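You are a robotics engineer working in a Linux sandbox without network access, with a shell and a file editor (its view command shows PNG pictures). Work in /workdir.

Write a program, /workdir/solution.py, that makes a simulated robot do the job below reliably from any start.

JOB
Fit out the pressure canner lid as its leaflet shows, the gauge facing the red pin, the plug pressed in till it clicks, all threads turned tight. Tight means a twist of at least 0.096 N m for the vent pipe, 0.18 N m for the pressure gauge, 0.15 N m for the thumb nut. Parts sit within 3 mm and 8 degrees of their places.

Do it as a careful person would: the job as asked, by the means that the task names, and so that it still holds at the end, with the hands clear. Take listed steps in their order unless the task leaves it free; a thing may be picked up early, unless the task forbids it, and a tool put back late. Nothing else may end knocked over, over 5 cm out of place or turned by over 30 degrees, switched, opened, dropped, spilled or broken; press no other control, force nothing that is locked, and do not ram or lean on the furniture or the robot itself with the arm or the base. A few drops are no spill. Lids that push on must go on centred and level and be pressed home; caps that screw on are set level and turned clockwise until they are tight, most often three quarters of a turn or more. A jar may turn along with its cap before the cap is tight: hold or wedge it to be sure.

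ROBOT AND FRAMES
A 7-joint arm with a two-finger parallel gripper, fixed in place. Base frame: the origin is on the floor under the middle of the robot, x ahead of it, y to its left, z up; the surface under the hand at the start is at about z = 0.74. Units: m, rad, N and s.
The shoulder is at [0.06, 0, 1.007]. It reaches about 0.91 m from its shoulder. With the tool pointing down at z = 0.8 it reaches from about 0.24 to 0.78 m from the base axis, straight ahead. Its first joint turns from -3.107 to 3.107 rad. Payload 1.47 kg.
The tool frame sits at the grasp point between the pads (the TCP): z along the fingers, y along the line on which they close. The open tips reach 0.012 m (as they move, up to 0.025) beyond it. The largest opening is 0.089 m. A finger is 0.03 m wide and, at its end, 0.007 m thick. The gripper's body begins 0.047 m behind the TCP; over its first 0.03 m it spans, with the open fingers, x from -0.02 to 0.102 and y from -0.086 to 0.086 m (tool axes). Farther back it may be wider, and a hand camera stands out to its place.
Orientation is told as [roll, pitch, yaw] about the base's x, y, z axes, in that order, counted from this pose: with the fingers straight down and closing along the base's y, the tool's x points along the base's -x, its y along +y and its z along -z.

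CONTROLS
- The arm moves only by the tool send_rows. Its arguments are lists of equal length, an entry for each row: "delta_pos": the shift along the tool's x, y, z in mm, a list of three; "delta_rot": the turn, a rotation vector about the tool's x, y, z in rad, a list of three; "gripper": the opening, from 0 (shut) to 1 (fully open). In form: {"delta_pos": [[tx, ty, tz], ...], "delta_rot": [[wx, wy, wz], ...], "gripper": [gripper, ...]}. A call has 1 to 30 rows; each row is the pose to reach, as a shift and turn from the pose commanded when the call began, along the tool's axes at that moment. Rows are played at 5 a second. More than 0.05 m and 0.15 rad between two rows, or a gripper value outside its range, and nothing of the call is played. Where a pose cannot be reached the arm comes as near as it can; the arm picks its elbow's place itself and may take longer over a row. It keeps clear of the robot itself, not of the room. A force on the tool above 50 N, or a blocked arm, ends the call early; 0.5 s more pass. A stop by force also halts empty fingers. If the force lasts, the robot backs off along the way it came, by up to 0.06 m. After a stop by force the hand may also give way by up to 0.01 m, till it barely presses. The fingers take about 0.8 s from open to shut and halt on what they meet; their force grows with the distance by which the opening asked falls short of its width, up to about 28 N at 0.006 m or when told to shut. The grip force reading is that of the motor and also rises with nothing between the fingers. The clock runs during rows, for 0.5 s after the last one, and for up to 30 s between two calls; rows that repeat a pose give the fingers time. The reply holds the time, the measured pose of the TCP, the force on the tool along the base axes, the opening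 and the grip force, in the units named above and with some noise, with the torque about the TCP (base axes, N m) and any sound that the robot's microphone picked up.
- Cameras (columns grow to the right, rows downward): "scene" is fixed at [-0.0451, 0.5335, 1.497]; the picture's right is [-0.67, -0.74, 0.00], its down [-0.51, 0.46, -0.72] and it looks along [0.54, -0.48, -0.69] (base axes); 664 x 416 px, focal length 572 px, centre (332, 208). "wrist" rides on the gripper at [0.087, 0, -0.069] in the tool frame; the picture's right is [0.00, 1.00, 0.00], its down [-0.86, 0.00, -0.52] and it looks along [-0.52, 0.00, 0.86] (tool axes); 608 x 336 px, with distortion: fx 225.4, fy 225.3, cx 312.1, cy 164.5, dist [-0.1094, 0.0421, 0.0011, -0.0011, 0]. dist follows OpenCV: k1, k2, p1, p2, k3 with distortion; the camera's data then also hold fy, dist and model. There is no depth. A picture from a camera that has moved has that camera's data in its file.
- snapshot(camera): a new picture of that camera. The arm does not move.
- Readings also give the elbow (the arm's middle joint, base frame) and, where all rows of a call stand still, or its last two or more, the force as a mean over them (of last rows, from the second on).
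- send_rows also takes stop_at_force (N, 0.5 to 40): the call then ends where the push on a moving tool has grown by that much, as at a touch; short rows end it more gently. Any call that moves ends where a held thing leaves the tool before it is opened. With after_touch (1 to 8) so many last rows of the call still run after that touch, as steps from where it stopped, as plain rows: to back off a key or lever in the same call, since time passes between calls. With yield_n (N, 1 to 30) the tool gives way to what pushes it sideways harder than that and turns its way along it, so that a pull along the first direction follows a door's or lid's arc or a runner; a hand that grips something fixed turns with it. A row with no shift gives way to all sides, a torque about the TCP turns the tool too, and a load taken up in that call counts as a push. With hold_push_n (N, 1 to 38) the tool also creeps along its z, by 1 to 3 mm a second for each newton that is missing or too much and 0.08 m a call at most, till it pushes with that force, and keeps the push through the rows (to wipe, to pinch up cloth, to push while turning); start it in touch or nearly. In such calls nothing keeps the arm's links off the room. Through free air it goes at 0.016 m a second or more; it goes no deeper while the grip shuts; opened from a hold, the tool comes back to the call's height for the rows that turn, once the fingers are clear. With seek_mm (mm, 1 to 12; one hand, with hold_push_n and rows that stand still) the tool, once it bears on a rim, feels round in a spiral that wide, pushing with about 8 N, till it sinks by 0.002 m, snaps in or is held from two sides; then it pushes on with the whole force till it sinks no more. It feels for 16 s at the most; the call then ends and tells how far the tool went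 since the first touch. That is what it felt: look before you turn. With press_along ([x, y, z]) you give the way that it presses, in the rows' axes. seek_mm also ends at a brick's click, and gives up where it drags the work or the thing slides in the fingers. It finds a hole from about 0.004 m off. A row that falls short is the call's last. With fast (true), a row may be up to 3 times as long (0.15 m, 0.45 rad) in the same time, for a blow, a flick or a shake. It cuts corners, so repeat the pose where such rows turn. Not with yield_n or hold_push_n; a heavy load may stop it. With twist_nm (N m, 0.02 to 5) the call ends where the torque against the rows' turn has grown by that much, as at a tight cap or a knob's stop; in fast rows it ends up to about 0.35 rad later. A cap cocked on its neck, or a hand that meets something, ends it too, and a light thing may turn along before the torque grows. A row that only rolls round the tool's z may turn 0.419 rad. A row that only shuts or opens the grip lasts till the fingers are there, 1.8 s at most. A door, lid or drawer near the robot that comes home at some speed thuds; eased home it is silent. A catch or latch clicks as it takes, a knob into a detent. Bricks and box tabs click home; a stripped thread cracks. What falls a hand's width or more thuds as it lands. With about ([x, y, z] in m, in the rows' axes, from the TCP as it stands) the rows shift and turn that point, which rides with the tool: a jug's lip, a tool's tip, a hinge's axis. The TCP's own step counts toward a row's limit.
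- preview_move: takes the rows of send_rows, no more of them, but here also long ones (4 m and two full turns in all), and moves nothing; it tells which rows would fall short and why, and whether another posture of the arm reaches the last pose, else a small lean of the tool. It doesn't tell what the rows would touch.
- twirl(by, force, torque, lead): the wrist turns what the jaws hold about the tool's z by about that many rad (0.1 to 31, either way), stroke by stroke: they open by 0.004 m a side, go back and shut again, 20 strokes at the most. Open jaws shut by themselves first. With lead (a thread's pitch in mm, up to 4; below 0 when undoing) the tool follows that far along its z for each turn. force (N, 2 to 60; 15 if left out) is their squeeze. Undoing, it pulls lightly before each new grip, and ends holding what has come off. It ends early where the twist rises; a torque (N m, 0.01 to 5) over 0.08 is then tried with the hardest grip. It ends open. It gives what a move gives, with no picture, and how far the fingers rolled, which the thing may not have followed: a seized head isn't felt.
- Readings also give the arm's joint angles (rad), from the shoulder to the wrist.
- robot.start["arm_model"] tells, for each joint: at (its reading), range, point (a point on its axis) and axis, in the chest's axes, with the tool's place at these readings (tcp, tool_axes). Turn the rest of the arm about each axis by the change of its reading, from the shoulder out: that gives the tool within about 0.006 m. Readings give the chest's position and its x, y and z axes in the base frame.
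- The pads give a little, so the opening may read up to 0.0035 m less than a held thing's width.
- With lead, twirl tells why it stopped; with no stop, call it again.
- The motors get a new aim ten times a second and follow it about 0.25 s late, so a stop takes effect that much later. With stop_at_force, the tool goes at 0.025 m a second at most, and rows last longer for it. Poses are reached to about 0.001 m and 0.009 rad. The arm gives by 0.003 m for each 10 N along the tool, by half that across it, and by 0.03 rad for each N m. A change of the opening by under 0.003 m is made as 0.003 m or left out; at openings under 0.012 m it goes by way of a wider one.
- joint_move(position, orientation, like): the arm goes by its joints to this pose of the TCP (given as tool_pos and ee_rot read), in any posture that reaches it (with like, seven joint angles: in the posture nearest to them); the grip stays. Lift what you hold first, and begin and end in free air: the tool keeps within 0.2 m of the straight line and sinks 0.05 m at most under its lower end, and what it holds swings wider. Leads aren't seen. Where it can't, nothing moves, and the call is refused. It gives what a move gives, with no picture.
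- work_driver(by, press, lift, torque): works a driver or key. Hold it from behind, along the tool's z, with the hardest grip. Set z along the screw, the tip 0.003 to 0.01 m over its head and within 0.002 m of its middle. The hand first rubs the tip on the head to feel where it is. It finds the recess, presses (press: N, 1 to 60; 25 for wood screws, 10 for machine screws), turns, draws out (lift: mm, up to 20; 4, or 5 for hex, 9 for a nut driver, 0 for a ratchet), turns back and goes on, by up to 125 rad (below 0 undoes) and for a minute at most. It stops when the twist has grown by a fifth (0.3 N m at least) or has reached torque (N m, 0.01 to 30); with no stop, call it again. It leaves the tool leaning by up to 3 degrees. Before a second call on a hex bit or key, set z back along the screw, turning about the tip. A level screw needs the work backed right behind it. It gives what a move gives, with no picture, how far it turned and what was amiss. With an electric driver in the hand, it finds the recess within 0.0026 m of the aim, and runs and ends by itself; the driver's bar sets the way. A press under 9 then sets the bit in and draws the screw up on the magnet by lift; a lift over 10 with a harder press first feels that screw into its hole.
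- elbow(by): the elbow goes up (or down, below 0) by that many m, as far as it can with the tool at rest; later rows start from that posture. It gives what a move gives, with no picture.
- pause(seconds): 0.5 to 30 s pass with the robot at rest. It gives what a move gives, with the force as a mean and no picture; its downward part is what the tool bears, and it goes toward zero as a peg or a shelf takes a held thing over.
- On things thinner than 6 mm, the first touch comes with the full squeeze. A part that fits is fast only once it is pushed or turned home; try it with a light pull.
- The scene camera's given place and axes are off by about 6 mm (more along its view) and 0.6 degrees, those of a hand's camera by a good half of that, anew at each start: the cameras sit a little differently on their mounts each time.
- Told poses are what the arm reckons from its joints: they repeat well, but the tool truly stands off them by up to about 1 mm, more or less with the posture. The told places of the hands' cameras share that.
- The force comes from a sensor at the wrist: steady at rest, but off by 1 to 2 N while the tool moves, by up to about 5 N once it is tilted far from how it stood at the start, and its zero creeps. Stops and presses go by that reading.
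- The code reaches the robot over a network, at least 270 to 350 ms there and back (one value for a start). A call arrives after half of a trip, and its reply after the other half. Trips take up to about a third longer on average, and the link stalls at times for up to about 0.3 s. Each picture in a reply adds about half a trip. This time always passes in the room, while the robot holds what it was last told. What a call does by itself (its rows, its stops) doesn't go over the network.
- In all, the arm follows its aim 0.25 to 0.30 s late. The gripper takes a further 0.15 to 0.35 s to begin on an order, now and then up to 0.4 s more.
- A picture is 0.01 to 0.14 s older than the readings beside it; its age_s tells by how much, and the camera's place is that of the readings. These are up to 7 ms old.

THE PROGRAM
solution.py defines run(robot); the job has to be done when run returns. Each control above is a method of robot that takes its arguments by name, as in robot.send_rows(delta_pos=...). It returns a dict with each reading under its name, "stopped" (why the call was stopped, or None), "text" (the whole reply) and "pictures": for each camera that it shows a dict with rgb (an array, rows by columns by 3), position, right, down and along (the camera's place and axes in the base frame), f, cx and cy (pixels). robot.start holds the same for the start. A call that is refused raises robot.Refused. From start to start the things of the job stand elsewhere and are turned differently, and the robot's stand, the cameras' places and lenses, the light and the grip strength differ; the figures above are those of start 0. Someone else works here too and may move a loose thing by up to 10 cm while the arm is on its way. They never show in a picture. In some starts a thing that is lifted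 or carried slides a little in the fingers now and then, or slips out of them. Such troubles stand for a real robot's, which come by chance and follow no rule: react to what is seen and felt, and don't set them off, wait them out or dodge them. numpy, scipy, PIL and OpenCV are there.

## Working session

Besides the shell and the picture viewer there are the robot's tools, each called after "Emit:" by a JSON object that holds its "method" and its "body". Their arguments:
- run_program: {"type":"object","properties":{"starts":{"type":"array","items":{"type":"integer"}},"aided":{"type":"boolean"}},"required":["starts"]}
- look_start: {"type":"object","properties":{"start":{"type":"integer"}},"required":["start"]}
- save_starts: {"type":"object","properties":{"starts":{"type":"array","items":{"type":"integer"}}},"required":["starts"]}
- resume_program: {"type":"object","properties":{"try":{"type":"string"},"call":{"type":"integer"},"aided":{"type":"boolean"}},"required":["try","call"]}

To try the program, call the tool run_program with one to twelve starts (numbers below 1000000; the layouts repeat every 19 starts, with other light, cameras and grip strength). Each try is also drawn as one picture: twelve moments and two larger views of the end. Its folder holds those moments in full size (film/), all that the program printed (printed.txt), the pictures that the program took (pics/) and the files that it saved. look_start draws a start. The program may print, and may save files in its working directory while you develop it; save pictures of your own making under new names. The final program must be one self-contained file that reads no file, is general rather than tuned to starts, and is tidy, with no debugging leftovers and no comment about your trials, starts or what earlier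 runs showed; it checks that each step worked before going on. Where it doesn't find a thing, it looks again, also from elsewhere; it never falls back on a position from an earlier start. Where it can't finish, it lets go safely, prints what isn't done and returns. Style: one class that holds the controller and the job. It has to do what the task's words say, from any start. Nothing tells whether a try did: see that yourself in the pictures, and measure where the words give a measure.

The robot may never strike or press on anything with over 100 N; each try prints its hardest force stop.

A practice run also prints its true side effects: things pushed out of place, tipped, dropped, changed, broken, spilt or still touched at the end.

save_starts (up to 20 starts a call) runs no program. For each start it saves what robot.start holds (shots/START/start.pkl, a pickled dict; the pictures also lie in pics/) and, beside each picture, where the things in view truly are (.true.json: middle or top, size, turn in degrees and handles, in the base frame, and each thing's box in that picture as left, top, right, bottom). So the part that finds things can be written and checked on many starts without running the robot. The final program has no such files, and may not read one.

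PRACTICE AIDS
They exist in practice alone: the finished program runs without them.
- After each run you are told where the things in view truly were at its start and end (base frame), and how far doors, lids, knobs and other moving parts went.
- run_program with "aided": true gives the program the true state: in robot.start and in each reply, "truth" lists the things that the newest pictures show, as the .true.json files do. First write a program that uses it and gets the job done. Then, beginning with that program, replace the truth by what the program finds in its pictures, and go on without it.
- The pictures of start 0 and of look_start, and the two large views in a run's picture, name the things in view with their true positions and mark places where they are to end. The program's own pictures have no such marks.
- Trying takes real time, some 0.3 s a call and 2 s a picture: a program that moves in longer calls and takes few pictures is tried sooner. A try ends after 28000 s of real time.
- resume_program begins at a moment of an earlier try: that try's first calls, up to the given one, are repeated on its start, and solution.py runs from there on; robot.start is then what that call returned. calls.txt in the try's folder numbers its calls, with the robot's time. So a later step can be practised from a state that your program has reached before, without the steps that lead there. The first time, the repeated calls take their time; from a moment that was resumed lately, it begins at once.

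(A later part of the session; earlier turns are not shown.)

```bash
cd /workdir && ls && wc -l src/*.py
```

```text
ba.py
body.py
build.sh
collect.py
devlog.py
dv.py
ed.py
lg.sh
lib0.py
moved.py
ov.py
ph.py
pics
runs
shots
sm.py
solution.py
src
start0
t1.py
t10.py
t11.py
t12.py
t13.py
t14.py
t15.py
t2.py
t3.py
t4.py
t5.py
t6.py
t7.py
t8.py
t9.py
t9b.py
tmp
tools.py
truthpose.py
  191 src/a_geometry.py
  109 src/b_arm.py
  207 src/c2_finding.py
  106 src/c3_grasps.py
  160 src/c_vision.py
  146 src/d_motion.py
  417 src/e_job.py
 1336 total
```

```bash
cd /workdir && cat src/e_job.py
```

```text
    def find_lid(self):
        """Finds the lid and the leaflet behind it, and learns from the lid how the hand's camera sits."""
        picture = self.robot.start["pictures"]["scene"]
        for attempt in range(4):
            middle, plainness = spot_lid(read_view(picture, colour_cast(picture["rgb"])))
            if plainness > 0.6:
                break
            self.glide(shift(z=0.03) @ turn(z=0.25 * (-1) ** attempt * (attempt + 1)) @ self.tool)
            picture = self.robot.snapshot(camera="scene")["pictures"]["scene"]
        else:
            raise Setback("the lid isn't to be seen")
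        lid = shift(*middle) @ turn(z=bearing(middle))
        self.poses = {"lid": lid, "leaflet": lid @ shift(x=0.2)}
        above = tool_pose(middle, bearing(middle), 0.547) @ shift(*-(CAMERA_AT + 0.33 * CAMERA_AIM))
        if not any(self.travel(above, joints) for joints in postures(self.arm, above)):
            raise Setback("there is no way to the lid")
        views = [self.picture()]
        lid = orient_lid(views[0], spot_lid(views[0])[0])
        self.poses = {"lid": lid, "leaflet": lid @ shift(x=LEAFLET_BEHIND - 0.02)}
        self.clutter = apply(self.poses["leaflet"], np.vstack([SKINS["leaflet"] + [0, side, 0] for side in (-0.06, 0.06)]))
        views += self.look_around(apply(lid, [0, 0, 0.04]), 0.19, 3)
        self.mount, self.poses["lid"] = calibrate(views, lid)
        if self.follow_lid(views) < 0.25:
            raise Setback("the lid doesn't look as it should")
        return views

    def follow_lid(self, views):
        freedom = LEVEL if len(views) > 1 else FLAT
        self.poses["lid"], match = fit(views, "lid", self.poses["lid"], freedom, (8, 6, 4, 3, 2, 2), things=self.things("lid"))
        return match

    def scan(self, slant):
        """Pictures from all over the work place."""
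        return [view for spot in SCAN_SPOTS for view in self.look(apply(self.poses["lid"], [*spot, 0]), 0.26, slant)]

    def survey(self):
        """Finds the lid, the parts and what is in the way."""
        views = self.find_lid() + self.scan(0)
        self.mount, lid = calibrate(views, self.poses["lid"] @ shift(z=TABLE_TOP - self.poses["lid"][2, 3]))
        leaflets = [fit(views, "leaflet", lid @ shift(LEAFLET_BEHIND, side), FLAT, (12, 8, 4, 2)) for side in np.arange(-0.06, 0.07, 0.02)]
        self.poses = {"lid": lid, "leaflet": max(leaflets, key=lambda option: option[1])[0]}
        volume = fuse(views, lid, *WORK_PLACE, lid)
        self.table = table_outline(volume)
        for name in FINDING_ORDER:
            pose, match = locate(views, volume, kind_of(name), self.poses, self.table)
            if match > 0.17:
                self.poses[name] = pose
        wood = volume.points[:, :, 2:17][volume.shares[:, :, 2:17, WOOD] > 0.8]
        known = cKDTree(np.vstack([apply(pose, SKINS[kind_of(name)])[:, :2] for name, pose in self.poses.items()]))
        self.clutter = wood[(inset(self.table, wood) > 0.01) & (known.query(wood[:, :2])[0] > 0.015)][::2]

    def search(self, name, views, middle, radius):
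        """Looks for a part in the views, within a square; tells whether it is there."""
        others = self.things(name)
        volume = fuse(views, shift(*middle[:2], TABLE_TOP), [-radius, -radius, 0], [radius, radius, 0.1], self.poses["lid"])
        pose, match = locate(views, volume, kind_of(name), others, self.table)
        if match > 0.2:
            self.poses[name] = reconsider(views, kind_of(name), pose, others)[0]
        return match > 0.2

    def sight(self, name):
        """Finds a loose part from close by: where it was last seen, else around there, else anywhere."""
        kind = kind_of(name)
        for attempt in range(5):
            if name in self.poses:
                middle = apply(self.poses[name], MIDDLES[kind])
                views = self.look_around(middle, 0.15, 3, name)
                if self.search(name, views, middle, 0.06) and np.linalg.norm(apply(self.poses[name], MIDDLES[kind]) - middle) < 0.03:
                    return
                if self.search(name, self.look_around(middle, 0.24, 3), middle, 0.16):
                    continue
            self.poses.pop(name, None)
            views = self.scan(0.2 * attempt) + self.look_around(apply(self.poses["lid"], [0, 0, 0.04]), 0.22)
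            self.search(name, views, self.poses["lid"][:3, 3], 0.42)
        raise Setback(f"the {name} isn't to be found")

    # ------------------------------------------------------------ picking and placing

    def crowding(self, tool, grasp, own, others):
        """What it costs that the hand comes near things at this grasp, or failed there before; infinite where it touches them."""
        back, closing = inverse(tool), hand_boxes(grasp.width + 0.6 * MM, grasp.opening)
        play, gap = box_gap(hand_boxes(grasp.opening, grasp.opening), apply(back, swept(own))), np.inf
        if play < MM or box_gap(closing, apply(back, own)) == 0:
            return np.inf
        for points in others:
            gap = min(gap, box_gap(closing, apply(back, points)))
            if gap < 0.9 * MM:
                return np.inf
        mishaps = sum(np.linalg.norm((failed - tool)[:3, 3]) < 0.02 and np.abs((failed * tool)[:3, :3].sum(0)).min() > 0.97
                      for failed in self.failed)
        return 0.4 * max(5 - gap / MM, 0) + 0.02 * max(20 - gap / MM, 0) + 0.4 * max(2.5 - play / MM, 0) + 3 * mishaps

    def stance_finder(self, name):
        """A function that lists the arm's stances for a grasp on this part at a pose; a key stands for poses that are alike in reach."""
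        points, reached = self.obstacles(name), {}

        @functools.cache
        def around(*spot):
            distance = np.linalg.norm(points - spot, axis=1)
            return swept(points[distance < 0.07]), swept(points[(distance >= 0.07) & (distance < 0.36)][::2])

        def stances(grasp, part, key):
            tool = part @ grasp.tool
            if key not in reached:
                reached[key] = [joints for joints in postures(self.arm, tool) if self.arm_is_clear(joints, points)
                                and solve(self.arm, shift(z=0.05) @ tool, joints) is not None]
            cost = self.crowding(tool, grasp, apply(part, SKINS[kind_of(name)]), around(*part[:3, 3])) if reached[key] else np.inf
            return [SimpleNamespace(tool=tool, joints=joints, cost=cost) for joints in reached[key] if cost < np.inf]

        return stances

    def plan(self, name, pose, targets):
        """The best way to take a part at a pose and set it at one of the targets, which differ only in place and azimuth."""
        grasps, stances, placings, best, patience = grasps_of(kind_of(name)), self.stance_finder(name), {}, None, 120
        for cost, index, spin in ranked_grasps(kind_of(name), pose, targets[0]):
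            grasp = grasps[index]
            patience -= best is not None
            if best and (cost > best.cost or patience < 0):
                break
            picks = stances(grasp, pose @ turn(z=spin), (grasp.way, spin)) if placings.get(index, True) else []
            if picks and index not in placings:
                found = (place for number, target in enumerate(targets) for place in stances(grasp, target, (number, grasp.way)))
                placings[index] = list(itertools.islice(found, 24))
            for pick, place in itertools.product(picks, placings.get(index, [])):
                total = cost + pick.cost + place.cost + 0.1 * np.abs(pick.joints - place.joints).max() + 0.03 * abs(pick.joints[6])
                if best is None or total < best.cost:
                    best = SimpleNamespace(cost=total, grasp=grasp, pick=pick, place=place)
        return best

    def parking_spots(self, name, near):
        """Clear places on the table for a part, the best first."""
        spots = apply(self.poses["lid"], np.mgrid[-0.24:0.17:0.015, -0.3:0.31:0.015, :1].reshape(3, -1).T)
        spots[:, 2] = TABLE_TOP
        room = np.minimum(cKDTree(self.obstacles(name)[:, :2]).query(spots[:, :2])[0], inset(self.table, spots) - 0.005)
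        costs = (-40 * np.minimum(room, 0.06) + np.linalg.norm(spots - near, axis=1)
                 + 5 * np.maximum(np.abs(np.linalg.norm(spots[:, :2], axis=1) - 0.48) - 0.12, 0))
        chosen = []
        for spot in spots[np.argsort(costs)][np.sort(costs) < costs.min() + 0.6]:
            if len(chosen) < 4 and all(np.linalg.norm(spot - other) > 0.03 for other in chosen):
                chosen.append(spot)
        return chosen

    def seat_pose(self, name, height, yaw=0.0):
        return self.poses["lid"] @ shift(*SEATS[name].at + height * UP) @ turn(z=yaw)

    def go_above(self, stance, height):
        goal = shift(z=height) @ stance.tool
        joints = solve(self.arm, goal, stance.joints)
        if joints is None or not self.travel(goal, joints):
            raise Setback("the way is blocked")

    def lower(self, goal, force=4, step=0.0015):
        """Comes down on a pose, gently over the last part, until there or until it touches; returns how far it fell short."""
        guard = {"stop_at_force": force}
        if self.tool[2, 3] - goal[2, 3] < 0.012 or self.glide(shift(z=0.006) @ goal, step=2 * step, rest=1, **guard):
            self.glide(goal, step=step, rest=1, **guard)
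        return self.tool[2, 3] - goal[2, 3]

    def pick(self, name, plan):
        """Takes a part, after a last look from above that it is still where it was."""
        kind, seen, grasp = kind_of(name), self.poses[name], plan.grasp
        self.grip(grasp.opening)
        self.go_above(plan.pick, 0.035)
        view, others = self.picture(), self.things(name)
        pose, match = fit([view], kind, seen, FLAT, (3, 2, 2), things=others)
        if match < 0.15 or np.linalg.norm(apply(pose, MIDDLES[kind]) - apply(seen, MIDDLES[kind])) > 2.5 * MM:
            raise Setback(f"the {name} has moved")
        tool = shift(*apply(pose, grasp.centre) - apply(seen, grasp.centre)) @ plan.pick.tool
        self.failed.append(tool)
        if self.lower(tool) > np.clip(grasp.cover - 3.5 * MM, 1.5 * MM, 4 * MM):
            raise Setback(f"something is in the way of the {name}")
        in_hand = inverse(self.tool) @ tool @ inverse(grasp.tool)
        in_hand[1, 3] -= apply(in_hand, grasp.centre)[1]
        width = self.grip(0)
        if not grasp.width - 6.5 * MM < width < grasp.width + 2 * MM or width < 2 * MM:
            raise Setback(f"the fingers missed the {name}")
        self.clicked = False
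        self.held = SimpleNamespace(name=name, pose=in_hand, width=width, grasp=grasp, origin=plan.pick)
        del self.poses[name], self.failed[-1]
        self.rise(0.03)

    def let_go(self):
        held, self.held = self.held, None
        self.poses[held.name] = self.tool @ held.pose
        self.grip(held.grasp.opening)
        self.rise(0.03)

    def set_down(self, stance):
        self.go_above(stance, 0.03)
        self.lower(shift(z=-0.5 * MM) @ stance.tool @ inverse(self.held.pose @ self.held.grasp.tool), force=3, step=MM)
        self.let_go()

    def check_hold(self, view):
        """Measures how the part sits in the fingers."""
        kind, expected = kind_of(self.held.name), self.tool @ self.held.pose
        pose, match = fit([view], kind, expected, FREE, (3, 2, 2), (0.15 * MM, 0.005))
        self.held.pose = inverse(self.tool) @ pose
        return match

    def feel_in(self, name, above, home):
        """Taps round the seat with the held part until it sinks in, deep enough or deeper than beside it; tells whether it did."""
        seat, heights = SEATS[name], []
        for tap in range(2 * len(TAPS)):
            again = heights and np.ptp(heights) > MM and tap % 2 == 0
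            if not again and len(heights) == len(TAPS):
                break
            offset = TAPS[np.argmin(heights) if again else len(heights)]
            self.glide(shift(*offset) @ above, step=0.005, rest=1)
            height = seat.home + self.lower(shift(*offset - MM * UP) @ home, step=MM) - MM
            if height < seat.caught or heights and height < max(heights) - MM:
                if seat.lead or name == "plug":
                    self.press_home((4,) if seat.lead else PUSHES if self.tool[2, 2] < -0.9 else PUSHES[:1])
                if name != "plug" or self.tool[2, 3] - home[2, 3] < 4 * MM:
                    return True
            if again:
                heights[np.argmin(heights)] = max(heights)
            else:
                heights.append(height)
            self.rise(above[2, 3] - self.tool[2, 3])
        return False

    def insert(self, name, stance):
        """Lines the held part up with its seat, lowers it in, and lets go."""
        seat = SEATS[name]
        self.go_above(stance, seat.entry + 0.014 - seat.lowest)
        view = self.picture()
        self.check_hold(view)
        self.poses[name] = self.tool @ self.held.pose
        self.follow_lid([view])
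        yaw = bearing((inverse(self.poses["lid"]) @ self.poses.pop(name))[:3, 0])
        if name == "handle":
            yaw = np.pi * round(yaw / np.pi)
        above, home = (self.seat_pose(name, height, yaw) @ inverse(self.held.pose) for height in (seat.entry + 3 * MM, seat.home))
        if not self.feel_in(name, above, home):
            raise Setback(f"the {name} doesn't go into its place")
        self.let_go()

    def plan_parking(self, name, limit):
        """The best way to set a part down where and how it is easier to take, if that costs less than the limit.

        A lying part is laid across the arm's reach, since the hand can lean both ways there.
        """
        kind, spots, best = kind_of(name), self.parking_spots(name, self.poses[name][:3, 3]), None
        for (rank, tilt), side, drop in itertools.product(enumerate(PARKING[kind]), (1, -1), (0, 3.5)):
            penalty = 2 * rank + 0.4 * drop
            if penalty >= limit or tilt == 0 and (side < 0 or drop):
                continue
            attitude = turn(y=np.radians(side * tilt))
            yaws = np.radians([90, -90, 70, -70, 110, -110]) if tilt > 50 else YAWS[::2]
            targets = [laid(kind, attitude, spot + drop * MM * UP, bearing(spot) + yaw) for spot in spots for yaw in yaws]
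            plan = self.plan(name, self.poses[name], targets)
            if plan and plan.cost + penalty < limit:
                best, limit = plan, plan.cost + penalty
        return best

    def bring(self, name):
        """Takes a part to its seat, by way of the table where it has to be taken anew."""
        seats = [self.seat_pose(name, SEATS[name].lowest, yaw) for yaw in (YAWS[::12] if name == "handle" else YAWS)]
        for _ in range(6):
            self.sight(name)
            direct = self.plan(name, self.poses[name], seats)
            detour = self.plan_parking(name, direct.cost - 4.5 if direct else np.inf)
            if direct and detour:
                onward = self.plan(name, detour.place.tool @ inverse(detour.grasp.tool), seats)
                detour = detour if onward and onward.cost < direct.cost - 1.5 else None
            if not direct and not detour:
                raise Setback(f"there is no way to take the {name}")
            self.pick(name, detour or direct)
            if not detour:
                return self.insert(name, direct.place)
            self.set_down(detour.place)
        raise Setback(f"the {name} doesn't come to lie well")

    # ------------------------------------------------------------ fastening

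    def inspect(self, name):
        """How far above its final place a part stands on its seat, or None if it isn't on it."""
        kind, seat = kind_of(name), SEATS[name]
        views = self.look_around(apply(self.poses[name], MIDDLES[kind]), 0.15, name=name)
        self.follow_lid(views)
        yaw = bearing((inverse(self.poses["lid"]) @ self.poses[name])[:3, 0])
        fits = [fit(views, kind, self.seat_pose(name, height, yaw), LEVEL, things=self.things(name))
                for height in np.arange(seat.home, seat.entry + 3 * MM, 4 * MM)]
        pose, match = max(fits, key=lambda option: option[1])
        offset = apply(inverse(self.seat_pose(name, seat.home)), pose[:3, 3])
        if match < 0.15 or np.linalg.norm(offset[:2]) > 3 * MM:
            return None
        self.poses[name] = pose
        return offset[2]

    def take_from_above(self, name, tip_height, width, opening, azimuths):
        """Sets the fingers over a seat with their tips this high on the part, and the wrist free to turn clockwise."""
        axis = self.seat_pose(name, 0)[:3, 3] * [1, 1, 0]
        point = axis + (self.poses[name][2, 3] + tip_height + tip_depth(width)) * UP
        stances = [SimpleNamespace(tool=tool, joints=joints) for tool in (tool_pose(point, azimuth) for azimuth in azimuths)
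                   for joints in postures(self.arm, tool)]
        stance = min(stances, key=lambda stance: abs(stance.joints[6] + np.pi / 2))
        self.grip(opening)
        self.go_above(stance, SKINS[kind_of(name)][:, 2].max() - tip_height + 0.015)
        self.follow_lid([self.picture()])
        return shift(*self.seat_pose(name, 0)[:3, 3] * [1, 1, 0] - axis) @ stance.tool

    def screw_in(self, name):
        """Twirls the nut or the vent pipe until it is tight."""
        seat, (width, low, _, _) = SEATS[name], HOLDS[name][0]
        tool = self.take_from_above(name, (low + 2.5) * MM, width * MM, (width + 8) * MM, YAWS)
        lowest = tool[2, 3] - (self.poses[name][2, 3] - self.seat_pose(name, seat.home)[2, 3])
        if self.lower(tool) > 2 * MM:
            raise Setback(f"something is in the way of the {name}")
        for _ in range(8):
            self.note(self.robot.twirl(by=8, force=20, torque=seat.torque, lead=seat.lead))
            if "twist" in self.reading["text"]:
                self.rise(0.035)
                return
            self.glide(tool_pose([*tool[:2, 3], max(self.tool[2, 3], lowest)], bearing(self.tool[:3, 0])), rest=1)
        raise Setback(f"the {name} doesn't get tight")

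    def press_home(self, forces):
        """Presses straight down, harder and harder until there is a click, and eases off again."""
        down, idle = (-self.tool[2, :3]).tolist(), np.array(self.reading["wrist_force"])
        for force in (*forces, 1):
            if not self.clicked or force == 1:
                relief = GIVE * (self.reading["wrist_force"] - idle) * [1, 1, 0]
                self.glide(shift(*relief) @ self.tool, rest=8, hold_push_n=force, press_along=down)

    def press_plug(self):
        """Presses the plug home with the shut fingertips."""
        tool = self.take_from_above("plug", 0.021, 0, 0, YAWS)
        self.lower(shift(z=-0.004) @ tool)
        self.press_home(PUSHES)
        self.rise(0.03)
        if not self.clicked:
            raise Setback("the plug hasn't clicked")

    def turn_gauge(self):
        """Screws the gauge on by half turns, holding it by its faces, until it is tight."""
        seat, yaw = SEATS["gauge"], bearing(self.poses["gauge"][:3, 0])
        tool = self.take_from_above("gauge", 0.038, 0.02, 0.074, [yaw + np.pi / 2, yaw - np.pi / 2])
        if self.lower(tool) > 2 * MM:
            raise Setback("something is in the way of the gauge")
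        for _ in range(12):
            self.grip(0)
            stroke, start = min(np.pi, 2.8 - self.joints[6]), self.tool
            free = True
            for part in (0.5, 1):
                goal = tool_pose(start[:3, 3] - part * stroke / (2 * np.pi) * seat.lead * MM * UP, bearing(start[:3, 0]) - part * stroke)
                free = free and self.glide(goal, turn_step=0.06, twist_nm=seat.torque)
            self.grip(0.074)
            yaw -= wrap(bearing(start[:3, 0]) - bearing(self.tool[:3, 0]) - np.pi / 2) + np.pi / 2
            self.poses["gauge"] = shift(*self.poses["gauge"][:3, 3]) @ turn(z=yaw)
            if not free:
                self.rise(0.045)
                return
            for _ in range(2):
                self.glide(tool_pose([*tool[:2, 3], self.tool[2, 3]], bearing(self.tool[:3, 0]) + np.pi / 2), turn_step=0.3, rest=1)
        raise Setback("the gauge doesn't get tight")

    # ------------------------------------------------------------ the job

    def put_away(self):
        """Sets the held part down as it lay before: at a clear place, or else right below the hand."""
        name, grasp, origin = self.held.name, self.held.grasp, self.held.origin.tool
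        stances, part = self.stance_finder(name), origin @ inverse(grasp.tool)
        options = [stance for number, (spot, yaw) in enumerate(itertools.product(self.parking_spots(name, origin[:3, 3]), YAWS[::2]))
                   for stance in stances(grasp, laid(kind_of(name), part, spot, yaw), number)]
        for stance in sorted(options, key=lambda stance: stance.cost + 0.1 * np.abs(stance.joints - self.joints).max())[:4]:
            with contextlib.suppress(Setback):
                self.set_down(stance)
            if not self.held:
                return
        self.lower(shift(z=TABLE_TOP - self.tool[2, 3]) @ self.tool)
        self.let_go()

    def recover(self):
        """Gets the hand empty and into free air."""
        with contextlib.suppress(Setback):
            if self.held:
                self.rise(0.03)
                return self.put_away()
        self.grip(max(self.reading["grip_width"] + 7 * MM, self.opening, 14 * MM))
        self.rise(0.03)

    def install(self, name):
        fasten = {"nut": lambda: self.screw_in(name), "vent pipe": lambda: self.screw_in(name),
                  "plug": self.press_plug, "gauge": self.turn_gauge}.get(name)
        placed = False
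        for _ in range(8):
            try:
                if not placed:
                    self.bring(name)
                    placed = True
                height = self.inspect(name)
                if height is not None and fasten and not (name == "plug" and self.clicked):
                    fasten()
                    height = self.inspect(name)
                if height is not None and height < 2.2 * MM:
                    return
                placed = height is not None and fasten is not None
            except Setback as setback:
                print(f"Trying again: {setback}.")
                self.recover()
        raise Setback(f"the {name} couldn't be fitted")

    def run(self):
        try:
            self.survey()
            for name in SEATS:
                self.install(name)
                self.done.append(name)
        except Setback as setback:
            print(f"Stopped, as {setback}. Not done: {', '.join(name for name in SEATS if name not in self.done)}.")
        self.rise(0.05)


def run(robot):
    CannerFitter(robot).run()
```

```bash
cd /workdir && cat src/a_geometry.py src/b_arm.py
```

```text
"""Fits out a pressure canner lid: handle, thumb nut, plug, lock pin, vent pipe, weights, washer, gauge.

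Poses are 4 x 4 matrices in the base frame. A part's own frame has its origin in the middle of its
underside and z along its axis, as it stands on the finished lid.
"""
import contextlib
import functools
import itertools
from types import SimpleNamespace

import cv2
import numpy as np
from scipy.ndimage import distance_transform_edt, maximum_filter, minimum_filter
from scipy.spatial import cKDTree
from scipy.spatial.transform import Rotation

MM = 0.001
UP = np.array([0.0, 0.0, 1.0])
TABLE_TOP = 0.74


# ---------------------------------------------------------------- poses

def shift(x=0.0, y=0.0, z=0.0):
    pose = np.eye(4)
    pose[:3, 3] = x, y, z
    return pose


def turn(x=0.0, y=0.0, z=0.0):
    """The pose that turns by a rotation vector."""
    pose = np.eye(4)
    pose[:3, :3] = cv2.Rodrigues(np.array([x, y, z], float))[0]
    return pose


def inverse(pose):
    back = np.eye(4)
    back[:3, :3] = pose[:3, :3].T
    back[:3, 3] = -pose[:3, 3] @ pose[:3, :3]
    return back


def apply(pose, points):
    return np.asarray(points) @ pose[:3, :3].T + pose[:3, 3]


def rotation_vector(pose):
    return Rotation.from_matrix(pose[:3, :3]).as_rotvec()


def unit(vectors):
    return vectors / (np.linalg.norm(vectors, axis=-1, keepdims=True) + 1e-12)


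def wrap(angle, period=2 * np.pi):
    return (angle + period / 2) % period - period / 2


def bearing(vector):
    return np.arctan2(vector[1], vector[0])


def tool_pose(point, azimuth, tilt=0.0):
    """The hand pointing down with its camera toward the azimuth; a positive tilt raises the camera."""
    return shift(*point) @ turn(z=azimuth) @ turn(y=-tilt) @ turn(x=np.pi)


# ---------------------------------------------------------------- shapes, as convex solids (sizes in mm)

TABLE, WOOD, BRASS, RED, BLACK, GREY, GLOSS, ANY, STEEL = range(9)


def solid(lower, upper, colour, place):
    """The solid between two outlines, as its corners and the planes of its faces."""
    lower, upper = (apply(place, np.array(rim, float) * MM) for rim in (lower, upper))
    axis = place[:3, 2]
    walls = unit(np.cross(np.roll(lower, -1, 0) - lower, upper - lower))
    offsets = np.r_[(walls * lower).sum(1), -axis @ lower[0], axis @ upper[0]]
    return SimpleNamespace(lower=lower, upper=upper, normals=np.vstack([walls, -axis, axis]), offsets=offsets, colour=colour)


def drum(radius, bottom, top, colour, upper=None, corners=28, at=(0, 0), place=np.eye(4)):
    angles = np.arange(corners) * 2 * np.pi / corners
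    rims = [np.c_[at[0] + r * np.cos(angles), at[1] + r * np.sin(angles), np.full(corners, z)]
            for r, z in ((radius, bottom), (upper or radius, top))]
    return solid(*rims, colour, place)


def block(length, width, bottom, top, colour, at=(0, 0), place=np.eye(4)):
    rim = np.array([[1, 1], [-1, 1], [-1, -1], [1, -1]]) * [length / 2, width / 2] + at
    return solid(np.c_[rim, [bottom] * 4], np.c_[rim, [top] * 4], colour, place)


def mouth(radius, height, colour=BLACK, at=(0, 0)):
    """The opening of a bore, drawn on the face that it lies in."""
    return drum(radius, height - 0.03, height + 0.03, colour, at=at)


PLUG_AT, VENT_AT, LOCK_AT, GAUGE_AT = (-38, 65.8), (-38, -65.8), (-70, 0), (66, 0)
DIAL = shift(z=43 * MM) @ turn(y=np.pi / 2)
SHAPES = {
    "lid": [drum(129.3, 0, 9.5, GREY, corners=60), drum(121.3, 9.5, 25.7, GREY, upper=112.8, corners=48),
            drum(112.8, 25.7, 34, GREY, upper=98, corners=48),
            *[block(16, 26, 0, 7.7, GREY, at=(131, 0), place=turn(z=k * np.pi / 3)) for k in range(6)],
            *[drum(12, 34, 45.5, GREY, corners=16, at=at) for at in (PLUG_AT, VENT_AT, LOCK_AT, GAUGE_AT)],
            mouth(4.85, 45.5, at=PLUG_AT), mouth(5.1, 45.5, at=VENT_AT), mouth(4, 45.5, at=LOCK_AT),
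            drum(4.7, 45.5, 55, BRASS, at=GAUGE_AT), drum(3, 34, 72, GREY, corners=12),
            *[block(3, 28, 34, 38, GREY, at=(side * 13.5, 0)) for side in (-1, 1)]],
    "leaflet": [block(2, 420, 0, 312, GREY, place=turn(y=0.39)), block(140, 420, 0, 1.5, GREY, at=(70, 0))],
    "board": [block(230, 56, 0, 18, WOOD), drum(4.6, 18, 27, WOOD, corners=12, at=(80, 0))],
    "rest": [block(44, 44, 0, 5, WOOD), block(42, 10, 5, 15, WOOD)],
    "handle": [block(21.5, 26, 0, 18.5, GLOSS), block(21.5, 75, 18.5, 32, GLOSS)],
    "nut": [drum(12, 0, 9.7, BRASS), drum(12, 9.7, 13.2, BRASS, upper=9.3)],
    "plug": [drum(3.8, 0, 9.5, BLACK), drum(10, 9.5, 17.5, BLACK), drum(10, 17.5, 19, BLACK, upper=8.5)],
    "pin": [drum(3.3, 0, 11.5, STEEL), drum(7.5, 11.5, 21, RED), drum(7.5, 21, 22, RED, upper=6.5)],
    "vent pipe": [drum(3.6, 0, 6.5, BRASS), drum(11, 6.5, 16.7, BRASS, corners=6), drum(3.4, 16.7, 41.7, BRASS)],
    "regulator": [drum(17, 0, 6.2, STEEL), drum(8.7, 6.2, 26.4, STEEL), drum(8.8, 26.4, 38.2, BLACK), drum(8.8, 38.2, 40, BLACK, upper=7.5)],
    "ring": [drum(19, 0, 9, STEEL), mouth(9.8, 9, ANY), mouth(9.8, 0, ANY)],
    "washer": [drum(12.2, 1.3, 3, GREY), mouth(5.4, 3, ANY)],
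    "gauge": [drum(11.4, 0, 11, BRASS, corners=6), drum(5.8, 11, 18, BRASS),
              drum(26, -8.8, 10, STEEL, corners=40, place=DIAL), drum(24.5, -10, -8.8, STEEL, upper=26, corners=40, place=DIAL)],
}


def kind_of(name):
    return "ring" if name.endswith("ring") else name


def cast(solids, eye, targets, up=UP):
    """For the rays from the eye through the targets: how far they get (1 at the target), and the colour met.

    Polished steel looks grey where it mirrors the ceiling, and can have any colour elsewhere.
    """
    rays = targets - eye
    depth, colour = np.full(len(rays), np.inf), np.full(len(rays), ANY)
    for body in solids:
        slope = body.normals @ rays.T + 1e-15
        reach = (body.offsets - body.normals @ eye)[:, None] / slope
        entries = np.where(slope < 0, reach, -np.inf)
        entry = entries.max(0)
        hit = (entry < np.where(slope < 0, np.inf, reach).min(0)) & (entry > 0) & (entry < depth)
        depth[hit], colour[hit] = entry[hit], body.colour
        if body.colour == STEEL:
            incoming, normals = unit(rays[hit]), body.normals[entries[:, hit].argmax(0)]
            mirrored = incoming - 2 * (incoming * normals).sum(1, keepdims=True) * normals
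            colour[hit] = np.where(mirrored @ up > 0.1, GREY, ANY)
    return depth, colour


def strew(starts, ends, spacing):
    """Points along line segments, with each one's direction."""
    counts = np.maximum(1, np.round(np.linalg.norm(ends - starts, axis=1) / spacing)).astype(int)
    which = np.repeat(np.arange(len(counts)), counts)
    share = (np.arange(len(which)) - (np.cumsum(counts) - counts)[which] + 0.5) / counts[which]
    return starts[which] + share[:, None] * (ends - starts)[which], unit(ends - starts)[which]


def outline(solids, pose, eye, spacing):
    """The edges seen from the eye: points, directions across them, and the colours behind and ahead."""
    eye, starts, ends = apply(inverse(pose), eye), [], []
    for body in solids:
        facing = body.normals[:-2] @ eye > body.offsets[:-2]
        seams = facing != np.roll(facing, 1)
        starts += [body.lower, body.upper, body.lower[seams]]
        ends += [np.roll(body.lower, -1, 0), np.roll(body.upper, -1, 0), body.upper[seams]]
    points, along = strew(np.vstack(starts), np.vstack(ends), spacing)
    seen = cast(solids, eye, points)[0] > 1 - 0.2 * MM / np.linalg.norm(points - eye, axis=1)
    points, across = points[seen], unit(np.cross(along[seen], points[seen] - eye))
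    beside = np.vstack([points - 0.1 * MM * across, points + 0.1 * MM * across])
    behind, ahead = cast(solids, eye, beside, pose[2, :3])[1].reshape(2, -1)
    return apply(pose, points), across @ pose[:3, :3].T, behind, ahead


def skin(solids, spacing):
    """Points spread over the surfaces of the solids."""
    rings = []
    for body in solids:
        levels = np.linspace(0, 1, int(np.linalg.norm(body.upper[0] - body.lower[0]) / spacing) + 2)
        rings += [body.lower + level * (body.upper - body.lower) for level in levels]
        for rim in (body.lower, body.upper):
            middle = rim.mean(0)
            rings += [middle + share * (rim - middle)
                      for share in np.linspace(0, 1, int(np.linalg.norm(rim[0] - middle) / spacing) + 2)]
    points = strew(np.vstack(rings), np.vstack([np.roll(ring, -1, 0) for ring in rings]), spacing / 2)[0]
    return points[np.unique(np.round(points / spacing), axis=0, return_index=True)[1]]


SKINS = {kind: skin(solids, {"lid": 5, "board": 4, "leaflet": 10}.get(kind, 2) * MM) for kind, solids in SHAPES.items()}
MIDDLES = {kind: (points.min(0) + points.max(0)) / 2 for kind, points in SKINS.items()}
RADII = {kind: np.linalg.norm(points - MIDDLES[kind], axis=1).max() for kind, points in SKINS.items()}


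# ---------------------------------------------------------------- the arm and the hand

FULL_OPENING = 0.0888
GIVE = 0.15 * MM
CAMERA_AT, CAMERA_AIM = np.array([0.087, 0, -0.069]), np.array([-0.52, 0, 0.854])


def read_arm(start):
    model, chest = start["arm_model"], shift(*start["chest position"])
    chest[:3, :3] = np.transpose(start["chest axes"])
    tool = shift(*model["tcp"])
    tool[:3, :3] = np.transpose(model["tool_axes"])
    return SimpleNamespace(joints=np.array(model["at"]), limits=np.array(model["range"]), tool=chest @ tool,
                           points=apply(chest, model["point"]), axes=unit(np.array(model["axis"])) @ chest[:3, :3].T)


def chain(arm, joints):
    """The tool's pose at these joint angles, and each joint's place and axis."""
    pose, points, axes = np.eye(4), [], []
    for point, axis, angle in zip(arm.points, arm.axes, joints - arm.joints):
        points.append(apply(pose, point))
        axes.append(pose[:3, :3] @ axis)
        link = turn(*axis * angle)
        link[:3, 3] = point - link[:3, :3] @ point
        pose = pose @ link
    return pose @ arm.tool, np.array(points), np.array(axes)


def solve(arm, goal, seed):
    """Joint angles near the seed that reach the goal well within the arm's range, or None."""
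    joints = np.array(seed, float)
    for _ in range(40):
        pose, points, axes = chain(arm, joints)
        error = np.r_[goal[:3, 3] - pose[:3, 3], 0.3 * cv2.Rodrigues(goal[:3, :3] @ pose[:3, :3].T)[0].ravel()]
        if np.linalg.norm(error) < 0.3 * MM and abs(joints[2]) < 0.02:
            joints = wrap(joints)
            free = np.minimum(joints - arm.limits[:, 0], arm.limits[:, 1] - joints).min() > 0.25
            bent = np.linalg.norm(points[5] - points[1]) < 0.635 and joints[5] > 0.25
            return joints if free and bent else None
        slopes = np.vstack([np.cross(axes, pose[:3, 3] - points).T, 0.3 * axes.T, np.eye(7)[2]])
        step = np.linalg.solve(slopes.T @ slopes + 2e-4 * np.eye(7), slopes.T @ np.r_[error, -joints[2]])
        joints += step * 0.5 / max(0.5, np.abs(step).max())
        joints[3] = max(joints[3], 0.55)
    return None


def postures(arm, goal):
    """The elbow-up postures that reach the goal, one for each way of bending the wrist."""
    azimuth = bearing(goal[:3, 3] - 0.2 * goal[:3, 2] - arm.points[0])
    roll = wrap(azimuth - bearing(goal[:3, 0]))
    side = np.sign(np.cross([np.cos(azimuth), np.sin(azimuth), 0], goal[:3, 2])[2])
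    twists = (0, 1.6 * side) if goal[2, 2] > -0.75 else (0,)
    found = [solve(arm, goal, [azimuth, 0.3, 0, 1.8, twist, 1.3, roll]) for twist in twists]
    return [joints for joints in found if joints is not None]


def tip_depth(width):
    """How far the fingertips reach beyond the TCP at this opening."""
    return np.sqrt(0.055 ** 2 - (width / 2 - 0.0089) ** 2) - 0.0301


def hand_boxes(width, opening):
    """Lower and upper corners of boxes round the hand, whose fingers move between the width and the opening."""
    tip, inner, outer = tip_depth(width) / MM, width / 2 / MM, opening / 2 / MM
    fingers = [[(-15, inner, tip - 14), (15, outer + 8, tip)],
               [(-16, inner, tip - 40), (16, outer + 13, tip - 14)],
               [(-22, inner, tip - 110), (22, max(outer + 44, 66), tip - 40)]]
    fingers += [[(low[0], -high[1], low[2]), (high[0], -low[1], high[2])] for low, high in fingers]
    body = [[(-29, -54, -80), (29, 54, -43)], [(-58, -54, -150), (42, 54, -78)], [(-45, -45, -290), (45, 45, -150)],
            [(25, -25, -115), (85, 25, -78)], [(69, -25, -103), (107, 25, -65)]]
    return np.array(fingers + body) * MM


def box_corners(boxes):
    picks = np.indices((2, 2, 2)).reshape(3, -1).T
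    return boxes[:, picks, np.arange(3)].reshape(-1, 3)


def box_gap(boxes, points):
    """The distance from the boxes to the nearest of the points, up to 30 mm."""
    points = points[np.all((points > boxes.min((0, 1)) - 0.03) & (points < boxes.max((0, 1)) + 0.03), axis=1)][:, None]
    outside = np.maximum(np.maximum(boxes[:, 0] - points, points - boxes[:, 1]), 0)
    return np.sqrt((outside ** 2).sum(2).min(initial=0.03 ** 2))


def clearance(tool, boxes, points):
    """How near the boxes, which ride with the tool, come to the table or to the points."""
    return min(apply(tool, box_corners(boxes))[:, 2].min() - TABLE_TOP, box_gap(boxes, apply(inverse(tool), points)))


def aloft(arm, pose, joints, height):
    """A pose and its posture raised to this height: straight and a little toward the robot, or else by the shoulder."""
    rise = height - pose[2, 3]
    if rise < MM:
        return pose, joints
    high = shift(*rise * UP - 0.5 * max(rise - 0.05, 0) * unit(pose[:3, 3] * [1, 1, 0])) @ pose
    raised = solve(arm, high, joints)
    if raised is None:
        raised = joints - np.eye(7)[1] * rise / np.linalg.norm(pose[:2, 3])
        high = chain(arm, raised)[0]
    return high, raised


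def finger_solids(tool, width):
    """What the hand hides from its own camera."""
    return [block(*(high - low)[:2], low[2], high[2], BLACK, at=(low + high)[:2] / 2, place=tool)
            for low, high in hand_boxes(width, width)[:6] / MM]
```

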